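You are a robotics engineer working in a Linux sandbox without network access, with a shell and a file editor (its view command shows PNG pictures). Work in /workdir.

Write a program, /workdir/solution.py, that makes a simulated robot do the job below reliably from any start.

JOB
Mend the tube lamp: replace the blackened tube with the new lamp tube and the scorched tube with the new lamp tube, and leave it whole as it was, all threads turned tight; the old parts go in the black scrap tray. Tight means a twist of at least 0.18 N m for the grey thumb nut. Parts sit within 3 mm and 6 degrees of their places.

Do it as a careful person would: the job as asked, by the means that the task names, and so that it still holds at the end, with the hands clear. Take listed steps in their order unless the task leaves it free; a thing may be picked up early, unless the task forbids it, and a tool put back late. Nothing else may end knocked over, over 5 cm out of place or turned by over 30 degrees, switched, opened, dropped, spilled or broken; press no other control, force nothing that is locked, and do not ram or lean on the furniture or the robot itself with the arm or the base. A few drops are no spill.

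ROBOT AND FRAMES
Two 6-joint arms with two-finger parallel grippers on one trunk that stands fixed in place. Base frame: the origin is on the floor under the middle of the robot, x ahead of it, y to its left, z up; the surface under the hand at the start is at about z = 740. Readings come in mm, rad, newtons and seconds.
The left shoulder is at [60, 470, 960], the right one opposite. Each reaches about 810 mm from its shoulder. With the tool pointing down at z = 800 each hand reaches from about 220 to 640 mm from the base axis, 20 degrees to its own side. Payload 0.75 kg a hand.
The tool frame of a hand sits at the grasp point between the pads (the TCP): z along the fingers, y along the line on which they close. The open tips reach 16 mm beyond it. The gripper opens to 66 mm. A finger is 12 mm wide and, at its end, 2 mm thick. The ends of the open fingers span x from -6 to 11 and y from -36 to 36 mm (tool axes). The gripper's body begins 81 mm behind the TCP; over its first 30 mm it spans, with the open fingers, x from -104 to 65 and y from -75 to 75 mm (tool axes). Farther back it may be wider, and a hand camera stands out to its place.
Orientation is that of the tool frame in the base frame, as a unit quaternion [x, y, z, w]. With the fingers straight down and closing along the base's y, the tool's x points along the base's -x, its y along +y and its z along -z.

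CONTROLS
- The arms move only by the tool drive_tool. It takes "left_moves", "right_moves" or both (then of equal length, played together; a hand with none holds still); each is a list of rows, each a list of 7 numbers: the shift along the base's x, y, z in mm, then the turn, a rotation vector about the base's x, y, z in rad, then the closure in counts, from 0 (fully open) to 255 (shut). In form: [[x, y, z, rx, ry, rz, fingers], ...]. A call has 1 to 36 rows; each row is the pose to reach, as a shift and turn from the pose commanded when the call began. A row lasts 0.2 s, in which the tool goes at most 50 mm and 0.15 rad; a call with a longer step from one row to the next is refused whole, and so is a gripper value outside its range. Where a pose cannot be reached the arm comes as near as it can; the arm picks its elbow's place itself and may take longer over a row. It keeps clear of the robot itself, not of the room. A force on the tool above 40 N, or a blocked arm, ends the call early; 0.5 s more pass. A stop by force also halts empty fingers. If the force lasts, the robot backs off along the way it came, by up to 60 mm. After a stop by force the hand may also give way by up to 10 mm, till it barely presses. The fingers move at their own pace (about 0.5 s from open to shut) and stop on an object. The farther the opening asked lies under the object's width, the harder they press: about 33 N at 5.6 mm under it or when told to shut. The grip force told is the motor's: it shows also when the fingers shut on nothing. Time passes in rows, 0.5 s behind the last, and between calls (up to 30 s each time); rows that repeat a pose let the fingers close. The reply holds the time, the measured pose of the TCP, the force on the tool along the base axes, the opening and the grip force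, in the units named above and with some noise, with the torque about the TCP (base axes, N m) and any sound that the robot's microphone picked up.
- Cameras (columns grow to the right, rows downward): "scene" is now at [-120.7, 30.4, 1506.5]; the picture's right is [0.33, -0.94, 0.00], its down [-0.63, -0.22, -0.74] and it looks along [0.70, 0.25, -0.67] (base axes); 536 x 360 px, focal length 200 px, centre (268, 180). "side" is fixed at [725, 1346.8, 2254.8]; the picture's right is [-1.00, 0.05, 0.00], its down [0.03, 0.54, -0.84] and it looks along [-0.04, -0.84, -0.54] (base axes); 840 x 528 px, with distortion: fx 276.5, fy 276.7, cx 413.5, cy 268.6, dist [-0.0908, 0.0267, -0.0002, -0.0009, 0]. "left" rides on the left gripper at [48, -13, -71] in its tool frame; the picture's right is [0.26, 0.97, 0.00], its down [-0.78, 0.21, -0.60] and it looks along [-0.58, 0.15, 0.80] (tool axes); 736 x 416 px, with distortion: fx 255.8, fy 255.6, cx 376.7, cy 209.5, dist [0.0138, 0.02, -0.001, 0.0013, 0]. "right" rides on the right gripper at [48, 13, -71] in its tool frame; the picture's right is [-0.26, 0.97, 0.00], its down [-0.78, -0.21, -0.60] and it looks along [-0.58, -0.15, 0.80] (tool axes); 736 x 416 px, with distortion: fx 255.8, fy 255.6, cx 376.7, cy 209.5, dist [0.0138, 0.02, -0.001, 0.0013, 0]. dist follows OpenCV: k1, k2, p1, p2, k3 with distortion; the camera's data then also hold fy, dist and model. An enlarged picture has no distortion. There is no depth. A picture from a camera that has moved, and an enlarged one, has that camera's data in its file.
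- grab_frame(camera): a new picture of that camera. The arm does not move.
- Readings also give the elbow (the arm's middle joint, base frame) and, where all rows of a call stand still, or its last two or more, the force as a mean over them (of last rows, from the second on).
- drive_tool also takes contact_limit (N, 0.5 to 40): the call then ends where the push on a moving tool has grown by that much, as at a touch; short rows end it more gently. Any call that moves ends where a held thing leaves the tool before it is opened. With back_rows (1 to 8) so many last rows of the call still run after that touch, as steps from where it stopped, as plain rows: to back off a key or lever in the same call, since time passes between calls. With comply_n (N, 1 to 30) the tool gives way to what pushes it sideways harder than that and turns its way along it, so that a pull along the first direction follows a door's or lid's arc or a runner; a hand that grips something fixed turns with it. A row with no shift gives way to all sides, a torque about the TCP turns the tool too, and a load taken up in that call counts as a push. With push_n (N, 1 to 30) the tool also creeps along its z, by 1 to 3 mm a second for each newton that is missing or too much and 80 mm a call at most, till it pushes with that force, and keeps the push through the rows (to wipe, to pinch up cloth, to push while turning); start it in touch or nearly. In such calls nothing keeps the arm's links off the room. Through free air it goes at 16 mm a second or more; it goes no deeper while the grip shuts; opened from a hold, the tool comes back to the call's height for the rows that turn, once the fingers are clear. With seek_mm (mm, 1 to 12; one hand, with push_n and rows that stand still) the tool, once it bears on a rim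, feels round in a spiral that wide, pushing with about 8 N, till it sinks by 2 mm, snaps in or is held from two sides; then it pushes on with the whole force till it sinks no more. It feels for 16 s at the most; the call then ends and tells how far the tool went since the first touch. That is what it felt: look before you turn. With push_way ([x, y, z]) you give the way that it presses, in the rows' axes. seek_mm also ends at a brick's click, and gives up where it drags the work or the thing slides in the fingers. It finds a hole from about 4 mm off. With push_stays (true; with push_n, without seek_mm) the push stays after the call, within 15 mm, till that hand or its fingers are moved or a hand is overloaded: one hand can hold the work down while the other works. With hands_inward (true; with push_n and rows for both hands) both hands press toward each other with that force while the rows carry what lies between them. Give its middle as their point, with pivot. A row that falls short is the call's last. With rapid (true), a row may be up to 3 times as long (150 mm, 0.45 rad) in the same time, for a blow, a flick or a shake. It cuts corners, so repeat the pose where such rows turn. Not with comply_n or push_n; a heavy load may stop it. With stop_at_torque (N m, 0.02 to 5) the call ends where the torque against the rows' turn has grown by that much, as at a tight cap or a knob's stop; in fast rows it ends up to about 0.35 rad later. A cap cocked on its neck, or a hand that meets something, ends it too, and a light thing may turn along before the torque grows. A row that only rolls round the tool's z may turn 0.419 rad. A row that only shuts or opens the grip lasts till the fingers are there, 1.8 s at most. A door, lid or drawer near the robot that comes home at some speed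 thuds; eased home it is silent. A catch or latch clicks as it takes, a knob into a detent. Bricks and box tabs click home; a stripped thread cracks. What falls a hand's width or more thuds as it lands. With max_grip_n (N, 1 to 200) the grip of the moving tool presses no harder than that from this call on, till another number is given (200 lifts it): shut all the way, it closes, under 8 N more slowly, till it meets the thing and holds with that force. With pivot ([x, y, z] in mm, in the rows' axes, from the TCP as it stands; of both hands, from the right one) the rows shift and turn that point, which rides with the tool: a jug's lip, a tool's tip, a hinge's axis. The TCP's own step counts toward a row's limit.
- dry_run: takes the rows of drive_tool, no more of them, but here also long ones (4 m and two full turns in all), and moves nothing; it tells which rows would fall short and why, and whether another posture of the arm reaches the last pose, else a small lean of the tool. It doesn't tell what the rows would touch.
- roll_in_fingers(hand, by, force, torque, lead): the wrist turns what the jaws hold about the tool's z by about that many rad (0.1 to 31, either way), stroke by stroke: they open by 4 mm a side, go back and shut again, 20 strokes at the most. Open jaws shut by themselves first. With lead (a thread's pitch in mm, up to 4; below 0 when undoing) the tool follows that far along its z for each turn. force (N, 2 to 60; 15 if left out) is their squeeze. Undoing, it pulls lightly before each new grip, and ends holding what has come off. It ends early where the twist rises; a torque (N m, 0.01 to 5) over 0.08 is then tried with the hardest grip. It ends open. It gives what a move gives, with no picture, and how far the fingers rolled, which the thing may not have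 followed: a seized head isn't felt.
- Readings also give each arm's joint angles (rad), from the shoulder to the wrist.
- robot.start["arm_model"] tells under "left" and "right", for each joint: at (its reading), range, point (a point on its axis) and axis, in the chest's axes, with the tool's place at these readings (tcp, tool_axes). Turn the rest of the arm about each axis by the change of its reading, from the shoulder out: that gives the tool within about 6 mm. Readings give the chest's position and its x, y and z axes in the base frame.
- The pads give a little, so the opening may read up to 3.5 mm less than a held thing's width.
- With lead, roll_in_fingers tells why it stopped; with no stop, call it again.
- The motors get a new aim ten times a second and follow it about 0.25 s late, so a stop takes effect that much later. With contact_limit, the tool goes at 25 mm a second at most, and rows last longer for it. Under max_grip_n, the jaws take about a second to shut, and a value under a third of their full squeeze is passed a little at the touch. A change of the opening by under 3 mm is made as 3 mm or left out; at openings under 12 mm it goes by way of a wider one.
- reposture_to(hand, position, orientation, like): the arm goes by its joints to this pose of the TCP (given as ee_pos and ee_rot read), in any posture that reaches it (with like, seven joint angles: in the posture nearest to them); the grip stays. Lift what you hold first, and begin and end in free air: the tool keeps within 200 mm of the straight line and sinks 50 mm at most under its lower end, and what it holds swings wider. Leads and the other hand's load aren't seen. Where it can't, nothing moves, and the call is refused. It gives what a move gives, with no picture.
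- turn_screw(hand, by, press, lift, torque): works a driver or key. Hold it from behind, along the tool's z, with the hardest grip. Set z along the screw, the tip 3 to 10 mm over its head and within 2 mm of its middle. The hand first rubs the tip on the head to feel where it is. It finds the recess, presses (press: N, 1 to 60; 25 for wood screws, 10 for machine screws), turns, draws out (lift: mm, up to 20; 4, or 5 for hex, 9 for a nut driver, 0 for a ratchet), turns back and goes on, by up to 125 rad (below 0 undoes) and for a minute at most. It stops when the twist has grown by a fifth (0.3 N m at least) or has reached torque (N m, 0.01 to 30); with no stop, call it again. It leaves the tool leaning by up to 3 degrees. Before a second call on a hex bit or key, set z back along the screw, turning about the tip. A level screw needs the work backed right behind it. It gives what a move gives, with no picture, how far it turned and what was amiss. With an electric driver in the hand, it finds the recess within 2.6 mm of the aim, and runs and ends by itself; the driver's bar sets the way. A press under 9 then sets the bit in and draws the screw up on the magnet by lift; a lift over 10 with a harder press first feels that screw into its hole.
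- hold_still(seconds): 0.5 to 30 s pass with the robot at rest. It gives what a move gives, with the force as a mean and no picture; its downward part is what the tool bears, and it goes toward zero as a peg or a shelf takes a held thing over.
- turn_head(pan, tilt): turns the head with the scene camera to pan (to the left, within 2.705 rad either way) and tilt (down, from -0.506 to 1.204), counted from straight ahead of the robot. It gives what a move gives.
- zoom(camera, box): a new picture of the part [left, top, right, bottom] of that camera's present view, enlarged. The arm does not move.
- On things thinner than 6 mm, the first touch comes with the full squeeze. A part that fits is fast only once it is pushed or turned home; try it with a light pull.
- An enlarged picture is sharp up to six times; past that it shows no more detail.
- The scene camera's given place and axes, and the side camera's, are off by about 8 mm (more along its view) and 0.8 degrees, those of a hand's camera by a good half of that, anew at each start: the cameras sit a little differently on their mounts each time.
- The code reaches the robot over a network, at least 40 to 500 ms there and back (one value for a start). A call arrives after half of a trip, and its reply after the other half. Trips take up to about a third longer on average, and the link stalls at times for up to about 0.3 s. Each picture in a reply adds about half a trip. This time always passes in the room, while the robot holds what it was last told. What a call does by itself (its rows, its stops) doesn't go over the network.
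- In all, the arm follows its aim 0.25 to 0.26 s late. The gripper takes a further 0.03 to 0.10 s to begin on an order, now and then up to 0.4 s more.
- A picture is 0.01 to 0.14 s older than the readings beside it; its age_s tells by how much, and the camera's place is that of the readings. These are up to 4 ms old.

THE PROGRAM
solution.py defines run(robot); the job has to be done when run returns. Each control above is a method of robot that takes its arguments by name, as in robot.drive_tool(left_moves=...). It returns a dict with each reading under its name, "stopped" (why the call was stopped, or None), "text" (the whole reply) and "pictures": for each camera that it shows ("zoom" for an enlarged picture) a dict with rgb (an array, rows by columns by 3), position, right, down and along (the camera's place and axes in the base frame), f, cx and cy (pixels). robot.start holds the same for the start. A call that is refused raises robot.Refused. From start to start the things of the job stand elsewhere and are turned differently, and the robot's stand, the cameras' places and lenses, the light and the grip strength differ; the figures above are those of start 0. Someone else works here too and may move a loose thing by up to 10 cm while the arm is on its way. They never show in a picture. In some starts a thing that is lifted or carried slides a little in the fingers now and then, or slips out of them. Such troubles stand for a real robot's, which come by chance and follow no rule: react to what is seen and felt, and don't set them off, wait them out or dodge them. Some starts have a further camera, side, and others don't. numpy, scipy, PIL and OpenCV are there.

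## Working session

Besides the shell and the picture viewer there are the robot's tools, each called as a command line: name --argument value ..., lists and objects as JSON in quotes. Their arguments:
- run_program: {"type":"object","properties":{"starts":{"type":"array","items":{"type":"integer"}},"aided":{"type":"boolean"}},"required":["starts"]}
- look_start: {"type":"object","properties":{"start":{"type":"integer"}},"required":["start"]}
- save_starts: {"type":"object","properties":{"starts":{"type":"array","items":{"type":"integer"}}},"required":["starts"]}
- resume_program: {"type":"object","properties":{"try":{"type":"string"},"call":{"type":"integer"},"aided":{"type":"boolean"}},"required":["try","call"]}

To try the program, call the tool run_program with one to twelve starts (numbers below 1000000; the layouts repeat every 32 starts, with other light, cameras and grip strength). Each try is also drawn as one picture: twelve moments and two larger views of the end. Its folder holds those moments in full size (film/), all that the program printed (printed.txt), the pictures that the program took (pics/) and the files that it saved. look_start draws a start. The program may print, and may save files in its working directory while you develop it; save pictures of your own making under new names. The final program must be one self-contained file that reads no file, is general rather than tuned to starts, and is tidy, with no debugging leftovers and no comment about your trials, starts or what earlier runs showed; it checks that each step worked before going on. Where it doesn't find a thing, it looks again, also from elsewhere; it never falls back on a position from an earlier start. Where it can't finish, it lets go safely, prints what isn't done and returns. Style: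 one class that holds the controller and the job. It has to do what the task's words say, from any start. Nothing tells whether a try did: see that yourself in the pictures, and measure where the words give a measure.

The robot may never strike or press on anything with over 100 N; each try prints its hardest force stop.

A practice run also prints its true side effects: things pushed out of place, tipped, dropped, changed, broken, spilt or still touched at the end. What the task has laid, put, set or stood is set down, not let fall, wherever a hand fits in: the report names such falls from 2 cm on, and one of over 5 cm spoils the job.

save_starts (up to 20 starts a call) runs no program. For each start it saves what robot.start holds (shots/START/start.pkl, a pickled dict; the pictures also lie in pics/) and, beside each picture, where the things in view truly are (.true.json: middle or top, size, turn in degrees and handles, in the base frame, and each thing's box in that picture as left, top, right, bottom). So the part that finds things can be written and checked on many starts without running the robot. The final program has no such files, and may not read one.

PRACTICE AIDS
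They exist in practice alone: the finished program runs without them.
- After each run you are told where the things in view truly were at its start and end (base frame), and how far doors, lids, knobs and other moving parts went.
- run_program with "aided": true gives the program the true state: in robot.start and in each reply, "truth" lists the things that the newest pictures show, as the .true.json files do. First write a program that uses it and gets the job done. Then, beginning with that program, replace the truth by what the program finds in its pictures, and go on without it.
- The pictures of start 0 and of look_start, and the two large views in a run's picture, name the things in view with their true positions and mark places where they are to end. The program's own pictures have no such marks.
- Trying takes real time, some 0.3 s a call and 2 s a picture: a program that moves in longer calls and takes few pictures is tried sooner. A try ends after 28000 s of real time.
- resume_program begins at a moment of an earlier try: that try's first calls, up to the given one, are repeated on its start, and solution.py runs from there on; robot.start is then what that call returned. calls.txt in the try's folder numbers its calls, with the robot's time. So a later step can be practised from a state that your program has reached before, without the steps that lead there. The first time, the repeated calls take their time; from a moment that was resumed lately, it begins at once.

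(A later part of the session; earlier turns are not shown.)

```bash
cd /workdir; sed -n 331,580p src/g_job.py; cat dev/devlib.py
```

```text
    def at_socket(self, socket, *offset):
        return self.lamp.pose @ SOCKETS[socket] @ shift(*offset) @ inverse(self.left.held)

    def draw_out(self, tube):
        """Take the tube in the left hand from its socket out of the lamp."""
        arm, socket = self.left, tube.socket
        self.move(arm, self.at_socket(socket, 0, -18, 0), speed=15, free=False)
        self.settle(arm, self.at_socket(socket, 0, -18, 0), 1.5)
        tube.socket = None
        self.move(arm, self.at_socket(socket, 0, -18, 30), self.at_socket(socket, 0, -18, 70), speed=40)

    def pull_tube(self, tube, socket):
        arm, lamp = self.left, self.lamp
        self.hold_lamp(socket, 4)
        self.close_in(arm, lamp, SOCKETS[socket] @ BASE_GRIP, 44)
        self.filled.discard(socket)
        lamp.shape = open_lamp(self.filled)
        tube.pose = lamp.pose @ SOCKETS[socket] @ tube.droop
        self.grasp(arm, tube)
        self.move(arm, shift(*-18 * lamp.pose[:3, 1]) @ self.tool(arm), speed=10 + 20 * self.tries, free=False, force=-4 * Z)
        offset = self.tube_offset(socket)
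        self.show(arm, f"pulled {offset}", lamp.pose)  #D
        self.tubes("pulled")  #D
        if offset[1] > -4:
            raise InterruptedError(f"the {tube.name} is still in its socket")
        tube.mounted, tube.socket, tube.level = False, socket, TABLE + 21
        self.draw_out(tube)
        self.release_lamp()

    def hand_over(self, tube):
        """The right hand takes the tube by its glass, from the side away from the left hand."""
        giver, taker = self.left, self.right
        self.travel(taker, HANDOVER @ GLASS_GRIP @ shift(z=-150))
        self.grip(taker, 56)
        self.travel(giver, HANDOVER @ inverse(giver.held))
        self.fix_held(giver)
        tube.pose = self.tool(giver) @ giver.held
        for back, reach in ((90, 70), (35, 25)):
            self.move(taker, tube.pose @ GLASS_GRIP @ shift(z=-back), speed=60)
            view = self.look(taker)
            fit = locate(view, tube.shape, tube.pose, np.array((10, 10, 10, 3, 3, 3)) * back / 90, reach)
            self.debug("offered", view, tube.shape, fit, tube.pose)  #D
            if fit.share < 0.5:
                raise InterruptedError(f"the right hand doesn't see the {tube.name}")
            tube.pose = fit.pose
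        self.move(taker, tube.pose @ GLASS_GRIP, speed=30)
        self.settle(taker, tube.pose @ GLASS_GRIP, 1.2, 2)
        self.show(taker, "at glass", tube.pose @ GLASS_GRIP)  #D
        if abs(self.grip(taker, 0, 15) - GLASS_WIDTH) > 3.5:
            self.grip(taker, 56)
            self.move(taker, self.tool(taker) @ shift(z=-100), speed=60)
            raise InterruptedError(f"the right hand missed the {tube.name}")
        taker.thing, taker.held, giver.thing, tube.width = tube, inverse(self.tool(taker)) @ tube.pose, None, self.width(taker)
        self.grip(giver, 50)
        self.move(giver, self.tool(giver) @ shift(z=-70), speed=60)
        self.park(giver)

    def retrieve_tube(self, tube):
        """Pick up an old tube that has come to lie somewhere, with the hand that reaches it better."""
        tube.width = BASE_WIDTH
        self.find(min(self.arms, key=lambda arm: norm(tube.pose[:3, 3] - arm.shoulder)), tube)
        options = [(self.right, pinch([0, -12, -7], heading, lean)) for lean in (0, 25) for heading in (90, -90)]
        arm, grip = max(options + [(self.left, BASE_GRIP)],
                        key=lambda option: min(self.lifted_margin(option[0], resting(tube) @ option[1]), 0.1))
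        self.park(self.arms[arm is self.left])
        self.pick(arm, tube, grip)

    def discard_tube(self, tube, socket, lane):
        if tube.mounted:
            self.pull_tube(tube, socket)
        if not self.holder_of(tube):
            self.retrieve_tube(tube)
        if self.left.thing:
            self.hand_over(tube)
        arm, tray = self.right, self.scrap
        self.fix_held(arm)
        self.find(arm, tray)
        lies = [tray.pose @ shift(24 * lane, 0, 14) @ turn(Z, yaw) @ shift(y=63) @ turn(Y, 180 * (arm.held[2, 2] > 0))
                for yaw in (0, 180)]
        self.put_down(arm, max(lies, key=lambda lie: self.margin(arm, lie @ inverse(arm.held))), 9)
        self.find(arm, tray)
        ends = apply(inverse(tray.pose) @ tube.pose, [[0, -140, 0], [0, 13, 0]])
        print("   in the tray", ends.ravel())  #D
        if (abs(ends) > [46, 100, 27]).any():
            raise InterruptedError(f"the {tube.name} doesn't lie in the scrap tray")
        self.park(arm)

    def push_tube_home(self, socket):
        """Push the tube, more briskly each time, till it is heard to snap in."""
        arm = self.left
        for beyond in (0, 4, 7, 10, 12, 14, 16, 18, 20):
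            ahead = self.lamp.pose[:3, 1]
            if beyond:
                self.move(arm, self.at_socket(socket, 0, -8, 0), speed=10, free=False)
            force = min(10 + beyond / 5, 5500 / (waist_lever(arm, self.lamp.pose @ SOCKETS[socket]) + 1))
            self.shove(arm, self.at_socket(socket, 0, -1, 0), (beyond + 1) * ahead, force * ahead - 2 * Z)
            offset = self.tube_offset(socket)
            self.show(arm, f"push {beyond} {offset}", self.lamp.pose)  #D
            if "snap" in self.replies:
                return
        raise InterruptedError("the new tube doesn't latch")

    def tube_droops(self, socket):
        """A tube that hasn't latched creeps out of its socket and droops."""
        view = self.look(self.left)
        seat = locate(view, self.lamp.shape, self.lamp.pose, (4, 4, 2, 0.5, 0.5, 1.5), 15).pose @ SOCKETS[socket]
        fit = max((locate(view, tube_model(with_plug=False), seat @ pose, (1, 2, 0.7, 1.5, 0.5, 1), 8) for pose in (shift(), DROOP)),
                  key=lambda fit: fit.score)
        offset = inverse(seat) @ fit.pose
        print("   seated?", offset[:3, 3], np.degrees(rotvec(offset)), round(fit.score))  #D
        return fit.score > 10 and offset[1, 3] < -2.5 and rotvec(offset)[0] > 0.035

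    def enter_socket(self, tube, socket):
        arm = self.left
        self.hover(arm, self.lamp, SOCKETS[socket] @ shift(0, -18, 70) @ inverse(arm.held))
        self.move(arm, self.at_socket(socket, 0, -18, 32), speed=50)
        self.tube_offset(socket)
        self.settle(arm, self.at_socket(socket, 0, -18, 30), 1.2, 2)
        tube.socket = socket
        for x, z, _ in NUDGES:
            self.move(arm, self.at_socket(socket, x, -18, z), speed=25)
            self.tube_offset(socket)
            self.settle(arm, self.at_socket(socket, x, -16, z), 0.6)
            self.move(arm, self.at_socket(socket, x, -7, z), speed=10, free=False)
            offset = self.tube_offset(socket)
            self.show(arm, f"entered {offset}", self.lamp.pose)  #D
            if offset[1] > -11:
                self.move(arm, self.at_socket(socket, 0, -1, 0), speed=10, free=False, force=5 * self.lamp.pose[:3, 1])
                if self.tube_offset(socket)[1] > -5:
                    return
        raise InterruptedError("the new tube doesn't enter its socket")

    def fit_tube(self, tube, socket):
        arm, lamp = self.left, self.lamp
        if not tube.mounted:
            if not arm.thing:
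                self.pick(arm, tube, BASE_GRIP)
                self.move(arm, within_reach(arm, shift(z=100) @ self.tool(arm)))
            self.hold_lamp(socket, -4)
            self.replies = ""
            self.enter_socket(tube, socket)
            self.push_tube_home(socket)
            tube.mounted, tube.socket, tube.droop = True, None, DROOP
            self.loose = [thing for thing in self.loose if thing is not tube]
            self.let_go(arm, 13)
            self.move(arm, shift(z=25) @ self.tool(arm), speed=50)
            self.tubes("let go")  #D
        else:
            self.hover(arm, lamp, shift(z=25) @ SOCKETS[socket] @ BASE_GRIP, 44)
        droops = self.tube_droops(socket)
        self.move(arm, shift(z=35) @ self.tool(arm), speed=50)
        self.release_lamp()
        if droops:
            self.pull_tube(tube, socket)
            raise InterruptedError("the new tube didn't stay in")
        self.filled.add(socket)
        lamp.shape = open_lamp(self.filled)

    # ---- the job

    def holder_of(self, thing):
        return next((arm for arm in self.arms if arm.thing is thing), None)

    def stand_back(self):
        """Take the hands off the work; they keep what they carry."""
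        for arm in self.arms:
            if arm.thing and arm.thing.socket is not None:
                self.draw_out(arm.thing)
            elif not arm.thing or arm.thing.mounted:
                self.let_go(arm, 13 if self.reading[arm.name + "_finger_force"] > 3 and self.width(arm) > 4 else 0)
            self.move(arm, within_reach(arm, shift(z=max(900 - self.tool(arm)[2, 3], 5)) @ self.tool(arm)), speed=50, free=False)
            if not arm.thing or not hasattr(arm.thing, "grips"):
                self.park(arm)

    def attempt(self, step, *arguments):
        """Do a step; after a mishap, stand back and try again."""
        for count in range(6):
            self.tries = count
            try:
                if count:
                    self.stand_back()
                return step(*arguments)
            except InterruptedError as mishap:
                print("Trying again:", mishap)
        raise RuntimeError("a step failed six times")

    def open_up(self):
        self.nuts = [make_thing("nut", nut_model(), NUT_BOX, self.lamp.pose, width=24.4, squeeze=25, slip=(2, 1, 2, 1, 1, 0.1),
                                floors=(0, FLANGE + 3), swing=0, side=side, height=0.0, mounted=True) for side in SIDES]
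        self.reflector = make_thing("reflector", reflector_model(), REFLECTOR_BOX, self.lamp.pose, width=7.2, squeeze=200,
                                    slip=(5, 0.7, 3, 1.5, 3, 1), grips=[shift(z=-30) @ grip for grip in self.hood.grips], mounted=True,
                                    floors=(0, 30, -37.5, -58), tilts=(0, -5, 5), doubt=(6, 6, 3, 2.5, 1, 2))
        self.filled = set(range(4))
        for nut in self.nuts:
            nut.arm = self.arms[int((np.minimum(self.nut_margins(self.lamp.pose, nut.side), 0.2) + [0.01, 0]).argmax())]
            self.attempt(self.remove_nut, nut)
        self.checkpoint("nuts")  #D
        self.attempt(self.remove_plate, self.hood, self.hood_place, open_lamp(reflector=True))
        self.attempt(self.remove_plate, self.reflector, resting(self.hood) @ shift(z=51), open_lamp(self.filled))

    def change_tubes(self):
        spares = [self.make_tube("new tube", self.stock.pose @ slot) for slot in SLOTS]
        self.loose += spares
        sockets = self.attempt(self.spent_sockets)
        for name, socket, spare, lane in zip(("blackened tube", "scorched tube"), sockets, spares, SIDES):
            old = self.make_tube(name, self.lamp.pose @ SOCKETS[socket])
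            old.mounted = True
            self.attempt(self.discard_tube, old, socket, lane)
            self.attempt(self.fit_tube, spare, socket)
            self.checkpoint(name[:5])  #D
        for arm in self.arms:
            self.park(arm)

    def close_up(self):
        self.attempt(self.refit_plate, self.reflector, [(0, 5, 50), (0, 5, 12), (0, 0, 8)], open_lamp(reflector=True))
        self.attempt(self.refit_plate, self.hood, [(0, -2, 45), (0, -2, 25), (0, -2, 16), (0, 0, 15)], closed_lamp())
        self.checkpoint("hood")  #D
        for nut in self.nuts:
            self.attempt(self.refit_nut, nut)

    def give_up(self):
        """Lay down what the hands carry and take them clear."""
        for step in (self.stand_back, *[partial(self.lay_aside, arm) for arm in self.arms]):
            try:
                step()
            except (RuntimeError, InterruptedError) as trouble:
                print("While letting go:", trouble)

    def lay_aside(self, arm):
        if arm.thing:
            self.put_down(arm, self.bare_place(arm))
        self.park(arm)

    def mend(self):
        steps = [(self.survey, "find the lamp"), (self.map_table, "find the trays"), (self.arrange_bench, "make room"),
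                 (self.open_up, "open the lamp"), (self.change_tubes, "change the tubes"),
                 (self.close_up, "close the lamp"), (self.put_lamp_home, "put the lamp back in its place")]
        for k, (step, _) in enumerate(steps):
            try:
                step()
                self.checkpoint(step.__name__)  #D
            except (RuntimeError, InterruptedError) as trouble:
                traceback.print_exc(file=sys.stdout)  #D
                print(f"Stopped because {trouble}. Not done: {'; '.join(words for _, words in steps[k:])}.")
                return self.give_up()
        print("The lamp is mended.")

# ---- dev only
import pickle, time, sys, contextlib, traceback, base64, zlib
np.set_printoptions(precision=1, suppress=True, linewidth=190)
def draw(view, items, sc=1):
    im = cv2.resize(cv2.cvtColor(view.picture['rgb'], cv2.COLOR_RGB2BGR), None, fx=sc, fy=sc, interpolation=cv2.INTER_CUBIC)
    for shape, pose in items:
        s = project(view, shape, pose)
        if not len(s.spots): continue
        find_edges(view, s, 3); miss = abs(s.found - (s.spots * s.normal).sum(1)[:, None]); good = ((miss < 1.3) & (s.belief > 0)).any(1)
        for p, g, c in zip(s.spots, good, s.clear):
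            if c: cv2.circle(im, tuple(np.int32(((p + .5) * sc - .5) * 16)), 13, (0, 170, 0) if g else (0, 0, 255), -1, cv2.LINE_AA, 4)
    return im
class Dev(Mender):
    def __init__(s, robot):
        s.truth = robot.start.get('truth'); s.ncall = 0; s.log = []; s.moves = []
        class Tap:
            start = robot.start
            Refused = robot.Refused
            def __getattr__(t, name):
                def f(**k):
                    s.ncall += 1
                    r = getattr(robot, name)(**k)
                    if r.get('truth'): s.truth = r['truth']
                    extra = [l for l in r['text'].split('\n') if not l.startswith(('time_s', 'left_', 'right_', 'chest', 'head pan', 'picture', 'stops so far')) and 'joints allow' not in l and l.strip()]
                    if extra and name != 'grab_frame': print(f'    <{s.ncall}>', ' '.join(extra)[:200])
                    return r
                return f
        super().__init__(Tap())
    def look(s, arm, masked=True):
        v = super().look(arm, masked)
        v.n = s.ncall
        p = {k: x for k, x in v.picture.items() if k != 'rgb'}
        s.log.append(dict(n=s.ncall, arm=arm.name, q=v.q, offsets=arm.offsets.copy(), camera=arm.camera.copy(), width=v.width, picture=p, held=arm.held if arm.thing else None, lamp=s.lamp and s.lamp.pose, items=[]))
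        return v
    def note(s, arm, goal, free):
        r = s.reading
        s.moves.append(dict(n=s.ncall, arm=arm.name, q=s.joints(arm), goal=goal, cmd=arm.command.copy(), way=arm.way.copy(), free=free, F=r[arm.name + '_wrist_force'], T=r[arm.name + '_torque']))
    def debug(s, tag, view, shape, fit, before):
        d = inverse(before @ shift(*shape.centre)) @ fit.pose @ shift(*shape.centre)
        print(f'  [{view.n}] {view.arm.name[0]} {tag} share {fit.share:.2f} sup {fit.support:.0f} sc {fit.score:.0f} cov {fit.cover:.2f} sp {max(fit.spread[:2]):.1f} moved', d[:3, 3], np.degrees(rotvec(d)))
        for e in s.log:
            if e['n'] == view.n: e['items'].append((tag, inverse(view.pose) @ fit.pose))
        cv2.imwrite(f'd{view.n:04d}_{tag.replace(" ", "_")}.jpg', draw(view, [(shape, fit.pose)]))
    def show(s, arm, tag='', frame=np.eye(4)):
        r = s.reading; T = inverse(frame) @ s.tool(arm); h = arm.name
        print(f"[{s.ncall}] {h[0]} {tag} t={r['time_s']:.0f} p={T[:3,3]} F={np.array(r[h+'_wrist_force'])} Tz={r[h+'_torque'][2]} w={r[h+'_gripper_width']} f={r[h+'_finger_force']}")
    def tubes(s, tag, name='lamp tube'):
        if s.truth is None: return
        T = s.truth or []
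        L = [t for t in T if t['name'] == 'tube lamp']
        print('   TRUTH', tag, L and (L[0]['centre'], L[0]['yaw']), L and [(apply(inverse(shift(*L[0]['centre']) @ turn(Z, L[0]['yaw'])), t['centre']).round().tolist(), t['yaw'], t['tilt']) for t in T if t['name'] == name])
    def checkpoint(s, name):
        st = {k: v for k, v in s.__dict__.items() if k not in ('robot', 'reading', 'views', 'moves', 'log', 'truth', 'replies')}
        pickle.dump(st, open(f'state_{name}.pkl', 'wb')); print('CHECKPOINT', name, s.ncall, s.reading['time_s'])
    def restore(s):
        n = s.ncall; s.__dict__.update(pickle.loads(zlib.decompress(base64.b64decode(STATE)))); s.ncall += n
        for t in [s.lamp, s.hood, s.reflector, s.stock, s.scrap, *getattr(s, 'nuts', [])]:
            if t: vars(t).update({**vars(make_thing('', 0, 0, t.pose)), **vars(t)})
        if s.reflector: s.reflector.tilts, s.reflector.doubt = (0, -5, 5), (6, 6, 3, 2.5, 1, 2)
    def dump(s):
        pickle.dump(dict(views=s.log, moves=s.moves), open('log.pkl', 'wb'))
def develop(robot, *steps):
    with open('out.txt', 'w', buffering=1) as out, contextlib.redirect_stdout(out):
        m = Dev(robot)
        try:
            if 'STATE' in globals(): m.restore()
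            for step in steps:
                step(m) if callable(step) else (getattr(m, step)(), m.checkpoint(step))
            print('ALL DONE')
        except Exception: traceback.print_exc(file=out)
        finally: m.dump()
```

```bash
cd /workdir; cp -r src src_ctx7; ls runs | tail -12; ls runs/037_start84 | head -20; grep -n "lead\|seat\|sits\|TRUTH sits\|reflector" runs/037_start84/out.txt | sed -n 1,200p | cut -c1-190 | tail -90
```

```text
035_start73
036_start73
037_start120
037_start66
037_start70
037_start82
037_start84
037_start87
037_start92
037_start93
037_start97
037_start99
calls.txt
d0056_fix_lamp.jpg
d0058_fix_lamp.jpg
d0060_fix_lamp.jpg
d0072_fix_lamp.jpg
d0076_fix_lamp.jpg
d0078_fix_lamp.jpg
d0080_fix_lamp.jpg
d0084_fix_lamp.jpg
d0088_fix_lamp.jpg
d0091_fix_lamp.jpg
d0097_fix_lamp.jpg
d0100_fix_lamp.jpg
d0106_fix_lamp.jpg
d0112_fix_lamp.jpg
d0119_held_nut.jpg
d0129_fix_lamp.jpg
d0131_fix_lamp.jpg
d0133_fix_lamp.jpg
d0137_fix_lamp.jpg
82:[215] l grasped reflector t=469 p=[ -3.2  -0.5 104. ] F=[ 1.6 -1.8  3. ] Tz=0.02 w=7.2 f=32.8
84:  [217] l held reflector share 0.90 sup 57 sc 39 cov 0.27 sp 0.2 moved [-0.5 -0.5 -1.2] [ 0.4 -0.   0.1]
86:  [220] l held reflector share 0.93 sup 61 sc 41 cov 0.29 sp 0.2 moved [ 0.  -0.2 -5.9] [-0.1 -0.4  0. ]
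148:   seated? [0.1 0.  0.1] [-1.2  0.2 -0.1] 45
223:   seated? [ 0.1 -0.1  0. ] [-1.1  0.3  0.2] 46
229:  [465] l fix reflector share 0.92 sup 85 sc 59 cov 0.44 sp 0.3 moved [ 0.7 -1.1 -0.1] [-5.2 -0.8  0.5]
230:  [467] l fix reflector share 0.88 sup 98 sc 64 cov 0.47 sp 0.2 moved [-0.3  0.  -0.1] [ 0.   0.1 -0.3]
231:  [469] l fix reflector share 0.93 sup 102 sc 68 cov 0.48 sp 0.2 moved [-0.2 -0.2  0.4] [ 0.1 -0.   0.1]
233:[472] l grasped reflector t=972 p=[ -4.4  -0.1 106. ] F=[ 3.1 -0.6 -1.2] Tz=-0.04 w=7.2 f=33.2
234:  [474] l held reflector share 0.94 sup 61 sc 43 cov 0.29 sp 0.2 moved [ 0.2 -0.3  0.3] [0.3 0.1 0.1]
235:  [476] l held reflector share 0.96 sup 62 sc 44 cov 0.29 sp 0.2 moved [0.1 0.1 0. ] [-0.   0.   0.1]
237:[479] l lead (0, 5, 12) [-0.3  5.  12.5] t=988 p=[ -5.    5.1 118.2] F=[0.8 1.4 5.7] Tz=0.01 w=7.4 f=33.0
238:[482] l lead (0, 0, 8) [-0.8  4.6 11. ] t=992 p=[ -5.4   4.7 116.7] F=[ 3.9 -1.2 12.6] Tz=-0.01 w=7.6 f=32.5
239:[483] l seat [ 1.7  5.9 10.4] t=995 p=[ -2.9   6.  116. ] F=[-0.4  2.  23.7] Tz=-0.06 w=7.8 f=33.2
241:  [485] l held reflector share 0.96 sup 60 sc 44 cov 0.28 sp 0.2 moved [-0.2 -0.3  0.7] [-1.7 -0.3 -0.1]
243:[489] l lead (0, 5, 12) [ 1.1  5.  14. ] t=1001 p=[ -3.3   4.8 118.9] F=[-3.4  4.7  3.6] Tz=0.03 w=7.4 f=32.8
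244:[492] l lead (0, 0, 8) [-0.7  1.3 10.8] t=1005 p=[ -5.    1.1 115.8] F=[-0.1  0.8 11.5] Tz=-0.05 w=7.4 f=33.1
245:[493] l seat [0.8 2.3 9.4] t=1007 p=[ -3.5   2.1 114.3] F=[-1.6  4.6 26. ] Tz=0.01 w=8.0 f=33.2
247:  [495] l held reflector share 0.96 sup 60 sc 44 cov 0.28 sp 0.2 moved [ 0.1 -0.   1.9] [-0.3 -2.7 -0. ]
249:[499] l lead (0, 5, 12) [1.5 1.4 9.9] t=1013 p=[ -2.2   1.1 113.3] F=[ 3.3 -6.9 -3.5] Tz=0.0 w=7.3 f=33.3
250:[502] l lead (0, 0, 8) [-1.9 -0.3  5.9] t=1017 p=[ -5.6  -0.6 109.3] F=[ 0.3 -1.3  2.7] Tz=-0.03 w=7.2 f=33.6
251:[503] l seat [-1.6  0.3  3.6] t=1019 p=[ -5.3   0.  106.9] F=[-3.2  6.4 20.7] Tz=-0.04 w=7.3 f=32.7
253:  [505] l held reflector share 0.88 sup 55 sc 35 cov 0.26 sp 0.2 moved [-0.   0.1  1.3] [ 0.6 -0.8  0.5]
255:[509] l lead (0, 5, 12) [0.2 2.1 9.7] t=1025 p=[ -3.2   1.8 111.8] F=[-3.7  0.  -6.5] Tz=0.07 w=7.2 f=32.9
256:[512] l lead (0, 0, 8) [-1.  -0.4  6.2] t=1029 p=[ -4.4  -0.6 108.3] F=[-4.7  4.3 -1.8] Tz=0.0 w=7.2 f=33.1
257:[513] l seat [-0.8  0.1  4.8] t=1031 p=[ -4.2  -0.1 106.8] F=[-4.7  1.4 22. ] Tz=0.1 w=7.2 f=33.3
258:  [515] l held reflector share 0.93 sup 60 sc 40 cov 0.28 sp 0.2 moved [0.  0.1 0.2] [ 0.5 -0.2  0.3]
260:[519] l lead (0, 5, 12) [ 1.7  0.5 12. ] t=1038 p=[ -1.7   0.4 113.9] F=[-5.1  0.7 -3.8] Tz=0.15 w=7.2 f=32.7
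261:[522] l lead (0, 0, 8) [ 0.2 -0.5  7.9] t=1041 p=[ -3.1  -0.6 109.8] F=[ 3.6 -7.4 -1.8] Tz=0.08 w=7.2 f=33.3
262:[523] l seat [ 0.6 -0.1  7.7] t=1043 p=[ -2.7  -0.2 109.6] F=[-7.5  4.4 25.9] Tz=0.08 w=7.2 f=33.0
263:  [525] l held reflector share 0.95 sup 61 sc 43 cov 0.28 sp 0.2 moved [ 0.  -0.1 -1.1] [ 0.1 -0.7 -0.1]
265:[529] l lead (0, 5, 12) [ 3.8  2.8 13.5] t=1050 p=[  0.7   2.8 116.5] F=[ 0.2 -2.5 -3.9] Tz=0.17 w=7.2 f=33.7
266:[532] l lead (0, 0, 8) [-0.5  0.9  7.4] t=1054 p=[ -3.6   0.9 110.4] F=[-5.2  5.1 -1.8] Tz=-0.04 w=7.2 f=33.4
267:[533] l seat [-0.7  0.3  3.8] t=1056 p=[ -3.9   0.3 106.8] F=[-3.6  3.7 19.3] Tz=0.03 w=7.2 f=33.0
268:  [535] l held reflector share 0.95 sup 61 sc 44 cov 0.28 sp 0.2 moved [-0.   0.1 -0.1] [ 0.6 -0.1 -0.3]
270:[539] l lead (0, 5, 12) [-0.2  2.2 10.3] t=1062 p=[ -3.3   2.3 113.4] F=[-3.7 -0.9 -5.6] Tz=0.09 w=7.2 f=32.8
271:[542] l lead (0, 0, 8) [2.3 0.1 7.6] t=1066 p=[ -0.8   0.2 110.7] F=[-3.1  4.2 -1.3] Tz=-0.03 w=7.2 f=33.4
272:[543] l seat [0.8 0.2 0.5] t=1068 p=[ -2.3   0.3 103.6] F=[-1.3 -1.5 10.3] Tz=0.04 w=7.2 f=33.0
273:   sits [3.4 2.  2.6] [0.7 0.2 0.2] [0.3 0.1 0.3] 0.9591726061822703 82.22675531593904 0.8123941931194871
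274:  [547] l sits share 0.96 sup 82 sc 52 cov 0.23 sp 0.7 moved [-3.2 -1.9 -2.2] [ 1.  1. -1.]
275:   TRUTH sits ([368.0, 167.0, 799.0], -89.0) [([4.0, -31.0, 20.0], -89.0, 5)]
285:[571] l lead (0, -2, 25) [-2.6 -0.9 23.8] t=1128 p=[ -7.8  -1.1 159.6] F=[ 2.7  0.2 -4.3] Tz=-0.05 w=17.4 f=33.3
286:[574] l lead (0, -2, 16) [-2.6 -0.9 15.8] t=1133 p=[ -7.8  -1.  151.5] F=[-2.4  4.8 -5.9] Tz=-0.08 w=17.4 f=33.0
287:[577] l lead (0, 0, 15) [-2.7 -0.6 12.5] t=1136 p=[ -7.8  -0.6 148.3] F=[ 3.2 -0.3 -7.2] Tz=-0.1 w=17.4 f=33.4
288:[578] l seat [-3.2 -0.9 -0.3] t=1139 p=[ -8.3  -1.  135.5] F=[-3.2  6.7 12.3] Tz=-0.1 w=17.4 f=32.9
289:   sits [-3.3  0.1  2.6] [2.  0.6 0.8] [0.2 0.1 0.3] 0.9465648854961832 31.0 0.9761439317966298
290:  [582] l sits share 0.95 sup 31 sc 18 cov 0.09 sp 2.0 moved [ 3.1 -0.  -2.4] [0.6 1.2 0.2]
291:   TRUTH sits ([368.0, 167.0, 799.0], -89.0) [([4.0, -31.0, 20.0], -89.0, 3)]
```

```bash
cd /workdir; ls runs/037_start84 | awk -F_ '$1>="d0470" && $1<"d0590"' | tr '\n' ' '; sed -n 226,300p runs/037_start84/out.txt | grep -v "held\|lead\|seat " | cut -c1-190; cat sh.py t29.py t31.py off2.py; for s in 70 92 97; do grep -h "lead (0, 0, 8\|l seat\|r seat\|sits" runs/037_start$s/out.txt | cut -c1-150; done
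```

```text
d0474_held_reflector.jpg d0476_held_reflector.jpg d0477_fix_lamp.jpg d0485_held_reflector.jpg d0486_fix_lamp.jpg d0495_held_reflector.jpg d0496_fix_lamp.jpg d0505_held_reflector.jpg d0506_fix_lamp.jpg d0515_held_reflector.jpg d0516_fix_lamp.jpg d0525_held_reflector.jpg d0526_fix_lamp.jpg d0535_held_reflector.jpg d0536_fix_lamp.jpg d0547_sits.jpg d0553_fix_lamp.jpg d0556_fix_hood.jpg d0558_fix_hood.jpg d0560_fix_hood.jpg d0565_held_hood.jpg d0567_held_hood.jpg d0568_fix_lamp.jpg d0582_sits.jpg d0586_fix_nut.jpg d0588_fix_nut.jpg CHECKPOINT scorc 455 932.7
CHECKPOINT change_tubes 458 943.5
  [462] l fix lamp share 0.92 sup 339 sc 233 cov 0.40 sp 0.2 moved [1.7 1.  0.4] [ 0.3 -0.1  0.2]
  [465] l fix reflector share 0.92 sup 85 sc 59 cov 0.44 sp 0.3 moved [ 0.7 -1.1 -0.1] [-5.2 -0.8  0.5]
  [467] l fix reflector share 0.88 sup 98 sc 64 cov 0.47 sp 0.2 moved [-0.3  0.  -0.1] [ 0.   0.1 -0.3]
  [469] l fix reflector share 0.93 sup 102 sc 68 cov 0.48 sp 0.2 moved [-0.2 -0.2  0.4] [ 0.1 -0.   0.1]
[471] l closed in t=971 p=[-1.4  0.2 -1. ] F=[ 3.7  0.1 -2.5] Tz=-0.01 w=28.8 f=0.1
[472] l grasped reflector t=972 p=[ -4.4  -0.1 106. ] F=[ 3.1 -0.6 -1.2] Tz=-0.04 w=7.2 f=33.2
  [477] l fix lamp share 0.97 sup 29 sc 17 cov 0.03 sp 2.0 moved [ 1.   2.7 -2. ] [0.2 0.6 0.5]
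      loose 44.3 0.96 tight 38.6 0.93
  [486] l fix lamp share 0.91 sup 12 sc 7 cov 0.01 sp 2.0 moved [ 0.1 -0.7 -0.1] [0. 0. 0.]
      loose 43.9 0.96 tight 31.4 0.93
  [496] l fix lamp share 0.98 sup 15 sc 9 cov 0.02 sp 2.0 moved [ 0.  -0.   0.2] [ 0.1  0.  -0.1]
      loose 38.2 0.90 tight 34.8 0.88
  [506] l fix lamp share 0.94 sup 15 sc 10 cov 0.02 sp 2.0 moved [-0.  -0.4  0. ] [ 0.   0.  -0.5]
  [516] l fix lamp share 1.00 sup 15 sc 10 cov 0.02 sp 2.0 moved [-0.1  0.2 -0.1] [-0.  -0.1  0. ]
  [526] l fix lamp share 1.00 sup 13 sc 9 cov 0.02 sp 2.0 moved [-0.   0.1 -0.1] [-0.1 -0.   0.1]
  [536] l fix lamp share 0.92 sup 12 sc 8 cov 0.01 sp 2.0 moved [ 0.   0.2 -0. ] [-0. -0.  0.]
   sits [3.4 2.  2.6] [0.7 0.2 0.2] [0.3 0.1 0.3] 0.9591726061822703 82.22675531593904 0.8123941931194871
  [547] l sits share 0.96 sup 82 sc 52 cov 0.23 sp 0.7 moved [-3.2 -1.9 -2.2] [ 1.  1. -1.]
   TRUTH sits ([368.0, 167.0, 799.0], -89.0) [([4.0, -31.0, 20.0], -89.0, 5)]
  [553] l fix lamp share 0.77 sup 157 sc 77 cov 0.29 sp 0.3 moved [3.2 0.1 3.1] [-1.7 -0.2  0.7]
  [556] l fix hood share 0.98 sup 113 sc 83 cov 0.46 sp 0.3 moved [-0.5 -0.  -0.3] [-0.2 -0.9 -0. ]
  [558] l fix hood share 0.99 sup 88 sc 65 cov 0.38 sp 0.5 moved [0.7 0.2 0.6] [-0.1  0.2  0.1]
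  [560] l fix hood share 0.95 sup 87 sc 63 cov 0.36 sp 0.5 moved [-0.   0.   0.1] [-0.   0.1  0. ]
[562] l closed in t=1111 p=[-1.7  0.7 -0.8] F=[-5.2  2.   1.2] Tz=0.0 w=39.2 f=0.0
[563] l grasped hood t=1112 p=[ -5.6  -1.  135.8] F=[-1.  -0.4  2.3] Tz=-0.07 w=17.4 f=33.6
  [568] l fix lamp share 0.00 sup 0 sc 0 cov 0.00 sp 2.0 moved [ 0.3 -2.7 -3.1] [1.8 0.2 0. ]
   sits [-3.3  0.1  2.6] [2.  0.6 0.8] [0.2 0.1 0.3] 0.9465648854961832 31.0 0.9761439317966298
  [582] l sits share 0.95 sup 31 sc 18 cov 0.09 sp 2.0 moved [ 3.1 -0.  -2.4] [0.6 1.2 0.2]
   TRUTH sits ([368.0, 167.0, 799.0], -89.0) [([4.0, -31.0, 20.0], -89.0, 3)]
CHECKPOINT hood 583 1151.7
  [586] l fix nut share 1.00 sup 33 sc 23 cov 1.00 sp 0.5 moved [-0.8 -0.6 -0.9] [ 0. -0.  0.]
  [588] l fix nut share 0.90 sup 37 sc 26 cov 0.90 sp 0.5 moved [ 1.1  0.1 -0.6] [-0.   0.1  0. ]
  [590] l fix nut share 0.98 sup 41 sc 29 cov 0.98 sp 0.4 moved [ 0.8  0.3 -0.8] [-0.  -0.1 -0. ]
[591] l closed in t=1164 p=[-0.2 -0.4 -0.5] F=[-7.5 -0.4  2.8] Tz=-0.01 w=44.5 f=0.0
[592] l grasped nut t=1166 p=[ 4.   0.9 19.5] F=[-8.4  0.8  2.6] Tz=0.0 w=24.8 f=21.9
  [596] l fix lamp share 0.79 sup 64 sc 38 cov 0.17 sp 0.3 moved [-5.7 -3.6 -3.3] [ 1.6  0.1 -0.7]
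import sys, cv2, numpy as np, glob
# usage: sh.py cols files... -> v/a.png
cols=int(sys.argv[1]); fs=[f for a in sys.argv[2:] for f in sorted(glob.glob(a))]
ims=[cv2.imread(f) for f in fs]; h,w=ims[0].shape[:2]
ims=[cv2.resize(i,(w,h)) for i in ims]
for i,f in zip(ims,fs): cv2.putText(i,f.split('/')[-1][:30],(5,15),0,0.5,(255,0,255),1)
ims+= [0*ims[0]]*(-len(ims)%cols)
cv2.imwrite('v/a.png',np.vstack([np.hstack(ims[i:i+cols]) for i in range(0,len(ims),cols)]))
import sys,cv2,glob,numpy as np
# crops of overlays: cols scale x0 y0 x1 y1 files
cols,sc,x0,y0,x1,y1=map(float,sys.argv[1:7]); cols=int(cols); ims=[]
for f in [f for a in sys.argv[7:] for f in sorted(glob.glob(a))]:
    im=cv2.resize(cv2.imread(f)[int(y0):int(y1),int(x0):int(x1)],None,fx=sc,fy=sc,interpolation=cv2.INTER_CUBIC); cv2.putText(im,f.split('/')[-1][:22],(5,15),0,.5,(255,0,255),1); ims.append(im)
ims+=[0*ims[0]]*(-len(ims)%cols); cv2.imwrite('v/a.png',np.vstack([np.hstack(ims[i:i+cols]) for i in range(0,len(ims),cols)]))
from off2 import *
import sys, functools
V=functools.cache(views)
ims=[]
for x in sys.argv[2:]:
    r,n=x.split(':'); r=r if '_' in r else '037_start'+r; n=min(k for k in V(r) if k>=int(n)); im=cv2.imread(V(r)[n]['file']); cv2.putText(im,f'{r} {n}',(5,15),0,.5,(255,0,255),1); ims.append(im)
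sheet(ims,int(sys.argv[1]))
from lib import *
import pickle, glob, os, time
ARMS={n:Record(name=n,sign=g,shoulder=np.array([60.,-470*g,960])) for n,g in (('left',-1),('right',1))}
def views(run):
    """n -> view (with .entry)"""
    L=pickle.load(open(f'runs/{run}/log.pkl','rb'))['views']; fs=sorted(glob.glob(f'runs/{run}/pics/*.png')+glob.glob(f'runs/{run}/pics/*.jpg'))
    import json
    pos={}
    for f in fs:
        j=os.path.splitext(f)[0]+'.json'
        if os.path.exists(j): pos.setdefault(tuple(np.round(json.load(open(j))['position'],1)),[]).append(f)
    out={}
    for e in L:
        c=pos.get(tuple(np.round(e['picture']['position'],1)))
        if c: e['file']=c.pop(0) if len(c)>1 else c[0]; out[e['n']]=e
    return out
def view(e,masked=True):
    p=dict(e['picture'],rgb=cv2.imread(e['file'])[...,::-1].copy()); arm=ARMS[e['arm']]
    tool=forward(arm,e['q']+e['offsets']); v=make_view(p,tool@e['camera']); v.tool,v.width,v.picture,v.arm,v.n=tool,e['width'],p,arm,e['n']
    if masked: Mender.mask_fingers(None,v)
    return v
def sheet(ims,cols=2,name='v/a.png'):
    ims=list(ims)+[0*ims[0]]*(-len(ims)%cols); cv2.imwrite(name,np.vstack([np.hstack(ims[i:i+cols]) for i in range(0,len(ims),cols)]))
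[505] l lead (0, 0, 8) [-1.5 -2.   5.5] t=1148 p=[ -4.6  -2.  109.5] F=[-1.3  2.5  0.6] Tz=-0.03 w=7.1 f=33.3
[506] l seat [-1.  -0.7  1.5] t=1150 p=[ -4.1  -0.6 105.4] F=[0.1 2.1 8.7] Tz=-0.05 w=7.4 f=33.0
   sits [-0.6 -0.2  1.9] [0.8 0.2 0.2] [0.2 0.1 0.3] 0.9339290728515823 72.49552080670856 0.9794443134768719
  [510] l sits share 0.93 sup 72 sc 51 cov 0.21 sp 0.8 moved [ 0.8  0.2 -1.9] [ 0.  -0.8 -0.5]
   TRUTH sits ([412.0, 53.0, 799.0], -106.0) [([-1.0, -34.0, 23.0], -105.0, 2)]
[538] l seat [-0.6  0.1  0.2] t=1222 p=[ -2.   -0.2 135.1] F=[-2.5  3.2 12. ] Tz=-0.06 w=17.4 f=33.0
   sits [-0.5 -0.3  0.8] [2.  0.5 0.8] [0.6 0.1 0.3] 0.968944099378882 39.0 0.9661220704954563
  [542] l sits share 0.97 sup 39 sc 27 cov 0.11 sp 2.0 moved [ 0.5  0.4 -0.6] [ 0.8  0.4 -0. ]
   TRUTH sits ([412.0, 53.0, 799.0], -106.0) [([-1.0, -34.0, 23.0], -105.0, 1)]
[521] r lead (0, 0, 8) [-0.4  0.2  8. ] t=1040 p=[  3.3   0.  118.4] F=[ 0.6  1.5 -4.8] Tz=-0.04 w=7.2 f=32.7
[522] r seat [-0.8 -0.6 -1.6] t=1042 p=[  3.   -0.8 108.7] F=[2.5 2.8 5.9] Tz=0.07 w=7.2 f=32.9
   sits [-1.1 -0.1 -1.5] [0.7 0.3 0.2] [0.3 0.1 0.3] 0.9451142958328173 131.58212951454533 0.9489276861315163
  [526] r sits share 0.95 sup 132 sc 92 cov 0.37 sp 0.7 moved [1.1 0.1 1.4] [-0.2 -1.1  0. ]
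   TRUTH sits ([387.0, 116.0, 799.0], -91.0) [([1.0, -34.0, 20.0], -91.0, 0)]
[554] r seat [-9.9  2.4 31. ] t=1116 p=[ -7.3   0.8 169. ] F=[-2.9 -3.7 23.1] Tz=0.15 w=17.3 f=33.3
[567] r seat [-4.3 -2.2 20.8] t=1135 p=[  3.6  -1.9 157.7] F=[ -9.1 -19.4  28.8] Tz=0.29 w=17.5 f=33.0
[580] r seat [-1.5 -0.9 -0.2] t=1152 p=[ -0.7  -0.7 137.1] F=[-1.8 -1.6 12. ] Tz=0.15 w=17.5 f=33.0
   sits [-0.1  0.2  0.1] [1.6 1.1 0.8] [0.7 0.1 0.2] 1.0 48.99178273320656 0.9069688275149617
  [584] r sits share 1.00 sup 49 sc 34 cov 0.14 sp 1.6 moved [ 0.  -0.2 -0.2] [-0.3  0.2  0.4]
   TRUTH sits ([385.0, 115.0, 799.0], -90.0) []
[497] r lead (0, 0, 8) [-0.1  0.   9.2] t=970 p=[ -0.5  -0.2 117.2] F=[ 7.1 11.4 -3.3] Tz=0.06 w=7.1 f=33.2
[498] r seat [-0.7 -0.5 -2.2] t=973 p=[ -1.1  -0.7 105.8] F=[0.6 1.9 4.7] Tz=0.05 w=7.1 f=33.5
   sits [-1.  -0.2 -1.5] [0.8 0.3 0.2] [0.3 0.1 0.3] 0.9667636122061452 112.836394139941 0.9304566401625083
  [502] r sits share 0.97 sup 113 sc 76 cov 0.32 sp 0.8 moved [1.2 0.1 1.5] [-0.1 -1.3 -0.5]
   TRUTH sits ([403.0, 92.0, 799.0], -102.0) [([0.0, -34.0, 20.0], -102.0, 0)]
[531] r seat [-9.4  1.2 30.9] t=1038 p=[ -7.6   1.  169.1] F=[-4.8 -6.4 23.5] Tz=0.14 w=17.5 f=33.3
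[544] r seat [-10.4   2.   30.2] t=1059 p=[ -9.1   1.8 167.8] F=[-5.2 -8.4 27.2] Tz=0.09 w=17.5 f=33.1
[557] r seat [-0.3 -1.7 -0.5] t=1076 p=[  3.1  -1.4 135.7] F=[-4.4 -5.9 15.4] Tz=0.09 w=17.5 f=32.7
   sits [ 2.8 -1.1  0.5] [1.5 1.1 0.8] [0.6 0.1 0.3] 0.9673199774654518 56.422250017918444 0.895662586837484
  [561] r sits share 0.97 sup 56 sc 35 cov 0.16 sp 1.5 moved [-2.7  1.1 -0.7] [-0.5 -0.1 -0.1]
   TRUTH sits ([399.0, 88.0, 799.0], -100.0) []
```

```bash
cd /workdir; sed -n '/^\[522\]/,/CHECKPOINT hood/p' runs/037_start92/out.txt | cut -c1-170; python3 sh.py 2 runs/037_start84/d0477* runs/037_start84/d0486* runs/037_start84/d0547* runs/037_start84/d0553*
```

```text
[522] r seat [-0.8 -0.6 -1.6] t=1042 p=[  3.   -0.8 108.7] F=[2.5 2.8 5.9] Tz=0.07 w=7.2 f=32.9
   sits [-1.1 -0.1 -1.5] [0.7 0.3 0.2] [0.3 0.1 0.3] 0.9451142958328173 131.58212951454533 0.9489276861315163
  [526] r sits share 0.95 sup 132 sc 92 cov 0.37 sp 0.7 moved [1.1 0.1 1.4] [-0.2 -1.1  0. ]
   TRUTH sits ([387.0, 116.0, 799.0], -91.0) [([1.0, -34.0, 20.0], -91.0, 0)]
  [530] r fix lamp share 0.84 sup 225 sc 143 cov 0.41 sp 0.3 moved [ 0.5 -0.3 -0.2] [0.4 0.1 0.1]
  [533] r fix hood share 0.82 sup 94 sc 61 cov 0.40 sp 0.9 moved [-0.6 -0.4  0.1] [-0.   0.2  0.2]
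  [535] r fix hood share 0.85 sup 87 sc 57 cov 0.36 sp 0.8 moved [ 0.3  0.  -0.1] [ 0.2 -0.1  0. ]
  [537] r fix hood share 0.73 sup 72 sc 42 cov 0.30 sp 1.2 moved [-0.4  0.5  0.1] [-0.1  0.1 -0.1]
[538] r closed in t=1084 p=[-0.3  0.6 -0.6] F=[1.2 1.1 1.1] Tz=-0.12 w=39.1 f=0.1
[539] r grasped hood t=1086 p=[  1.3  -1.8 138.4] F=[-2.9 -2.   1.5] Tz=-0.08 w=17.3 f=33.5
      loose 41.5 0.85 tight 39.2 0.84
  [541] r held hood share 0.84 sup 65 sc 39 cov 0.27 sp 1.0 moved [ 0.2 -0.4  0.2] [-0.8 -0.1 -0.2]
      loose 41.3 0.90 tight 40.0 0.82
  [543] r held hood share 0.82 sup 62 sc 40 cov 0.27 sp 1.0 moved [ 0.4 -0.6  0. ] [ 0.2 -0.1 -0.1]
  [544] r fix lamp share 0.00 sup 0 sc 0 cov 0.00 sp 2.0 moved [0.1 0.5 1.3] [-0.3  0.1 -0. ]
[547] r lead (0, -2, 25) [-3.2 -2.2 31.6] t=1101 p=[ -1.9  -3.5 169.8] F=[ 5.4 10.7 12.1] Tz=0.05 w=17.3 f=32.8
[550] r lead (0, -2, 16) [-5.1 -1.2 31.4] t=1107 p=[ -3.3  -2.7 169.5] F=[-1.1 -1.1  8.4] Tz=-0.05 w=17.3 f=33.0
[553] r lead (0, 0, 15) [-5.7 -0.  31.2] t=1112 p=[ -4.   -1.4 169.4] F=[-3.2 -4.  13.3] Tz=-0.1 w=17.3 f=33.2
[554] r seat [-9.9  2.4 31. ] t=1116 p=[ -7.3   0.8 169. ] F=[-2.9 -3.7 23.1] Tz=0.15 w=17.3 f=33.3
      loose 35.7 0.84 tight 28.1 0.69
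  [556] r held hood share 0.84 sup 62 sc 36 cov 0.26 sp 1.4 moved [-5.5 -1.1  0.9] [ 0.8 -1.3  0.3]
  [557] r fix lamp share 0.00 sup 0 sc 0 cov 0.00 sp 2.0 moved [0.1 0.5 1.3] [-0.3  0.1 -0. ]
[560] r lead (0, -2, 25) [-3.2 -4.4 25.1] t=1123 p=[  3.9  -4.4 162.2] F=[ 8.1 15.6 -1.6] Tz=0.26 w=17.5 f=33.5
[563] r lead (0, -2, 16) [-3.1 -3.1 21.2] t=1127 p=[  4.2  -2.8 158.2] F=[ 2.1  4.1 14. ] Tz=0.35 w=17.5 f=33.2
[566] r lead (0, 0, 15) [-3.2 -3.  21. ] t=1132 p=[  4.1  -2.8 158. ] F=[-2.  -1.3 15.6] Tz=0.19 w=17.5 f=33.2
[567] r seat [-4.3 -2.2 20.8] t=1135 p=[  3.6  -1.9 157.7] F=[ -9.1 -19.4  28.8] Tz=0.29 w=17.5 f=33.0
      loose 30.7 0.75 tight -4.7 0.38
  [569] r held hood share 0.75 sup 54 sc 31 cov 0.23 sp 1.1 moved [ 3.9 -0.3 -0. ] [-0.5  5.   0.6]
  [570] r fix lamp share 0.00 sup 0 sc 0 cov 0.00 sp 2.0 moved [0.1 0.5 1.3] [-0.3  0.1 -0. ]
[573] r lead (0, -2, 25) [ 2.4 -2.  15.8] t=1142 p=[  2.6  -1.5 153.1] F=[11.7 18.5 -2.9] Tz=0.06 w=17.5 f=33.1
[576] r lead (0, -2, 16) [ 2.  -0.9 16.4] t=1146 p=[  2.3  -0.5 153.7] F=[ 7.1 10.1 -1.6] Tz=0.01 w=17.5 f=32.8
[579] r lead (0, 0, 15) [ 0.9 -1.  12.7] t=1150 p=[  1.2  -0.6 150. ] F=[ 5.6 11.9 -2.9] Tz=0.16 w=17.3 f=33.0
[580] r seat [-1.5 -0.9 -0.2] t=1152 p=[ -0.7  -0.7 137.1] F=[-1.8 -1.6 12. ] Tz=0.15 w=17.5 f=33.0
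   sits [-0.1  0.2  0.1] [1.6 1.1 0.8] [0.7 0.1 0.2] 1.0 48.99178273320656 0.9069688275149617
  [584] r sits share 1.00 sup 49 sc 34 cov 0.14 sp 1.6 moved [ 0.  -0.2 -0.2] [-0.3  0.2  0.4]
   TRUTH sits ([385.0, 115.0, 799.0], -90.0) []
CHECKPOINT hood 585 1164.5
```

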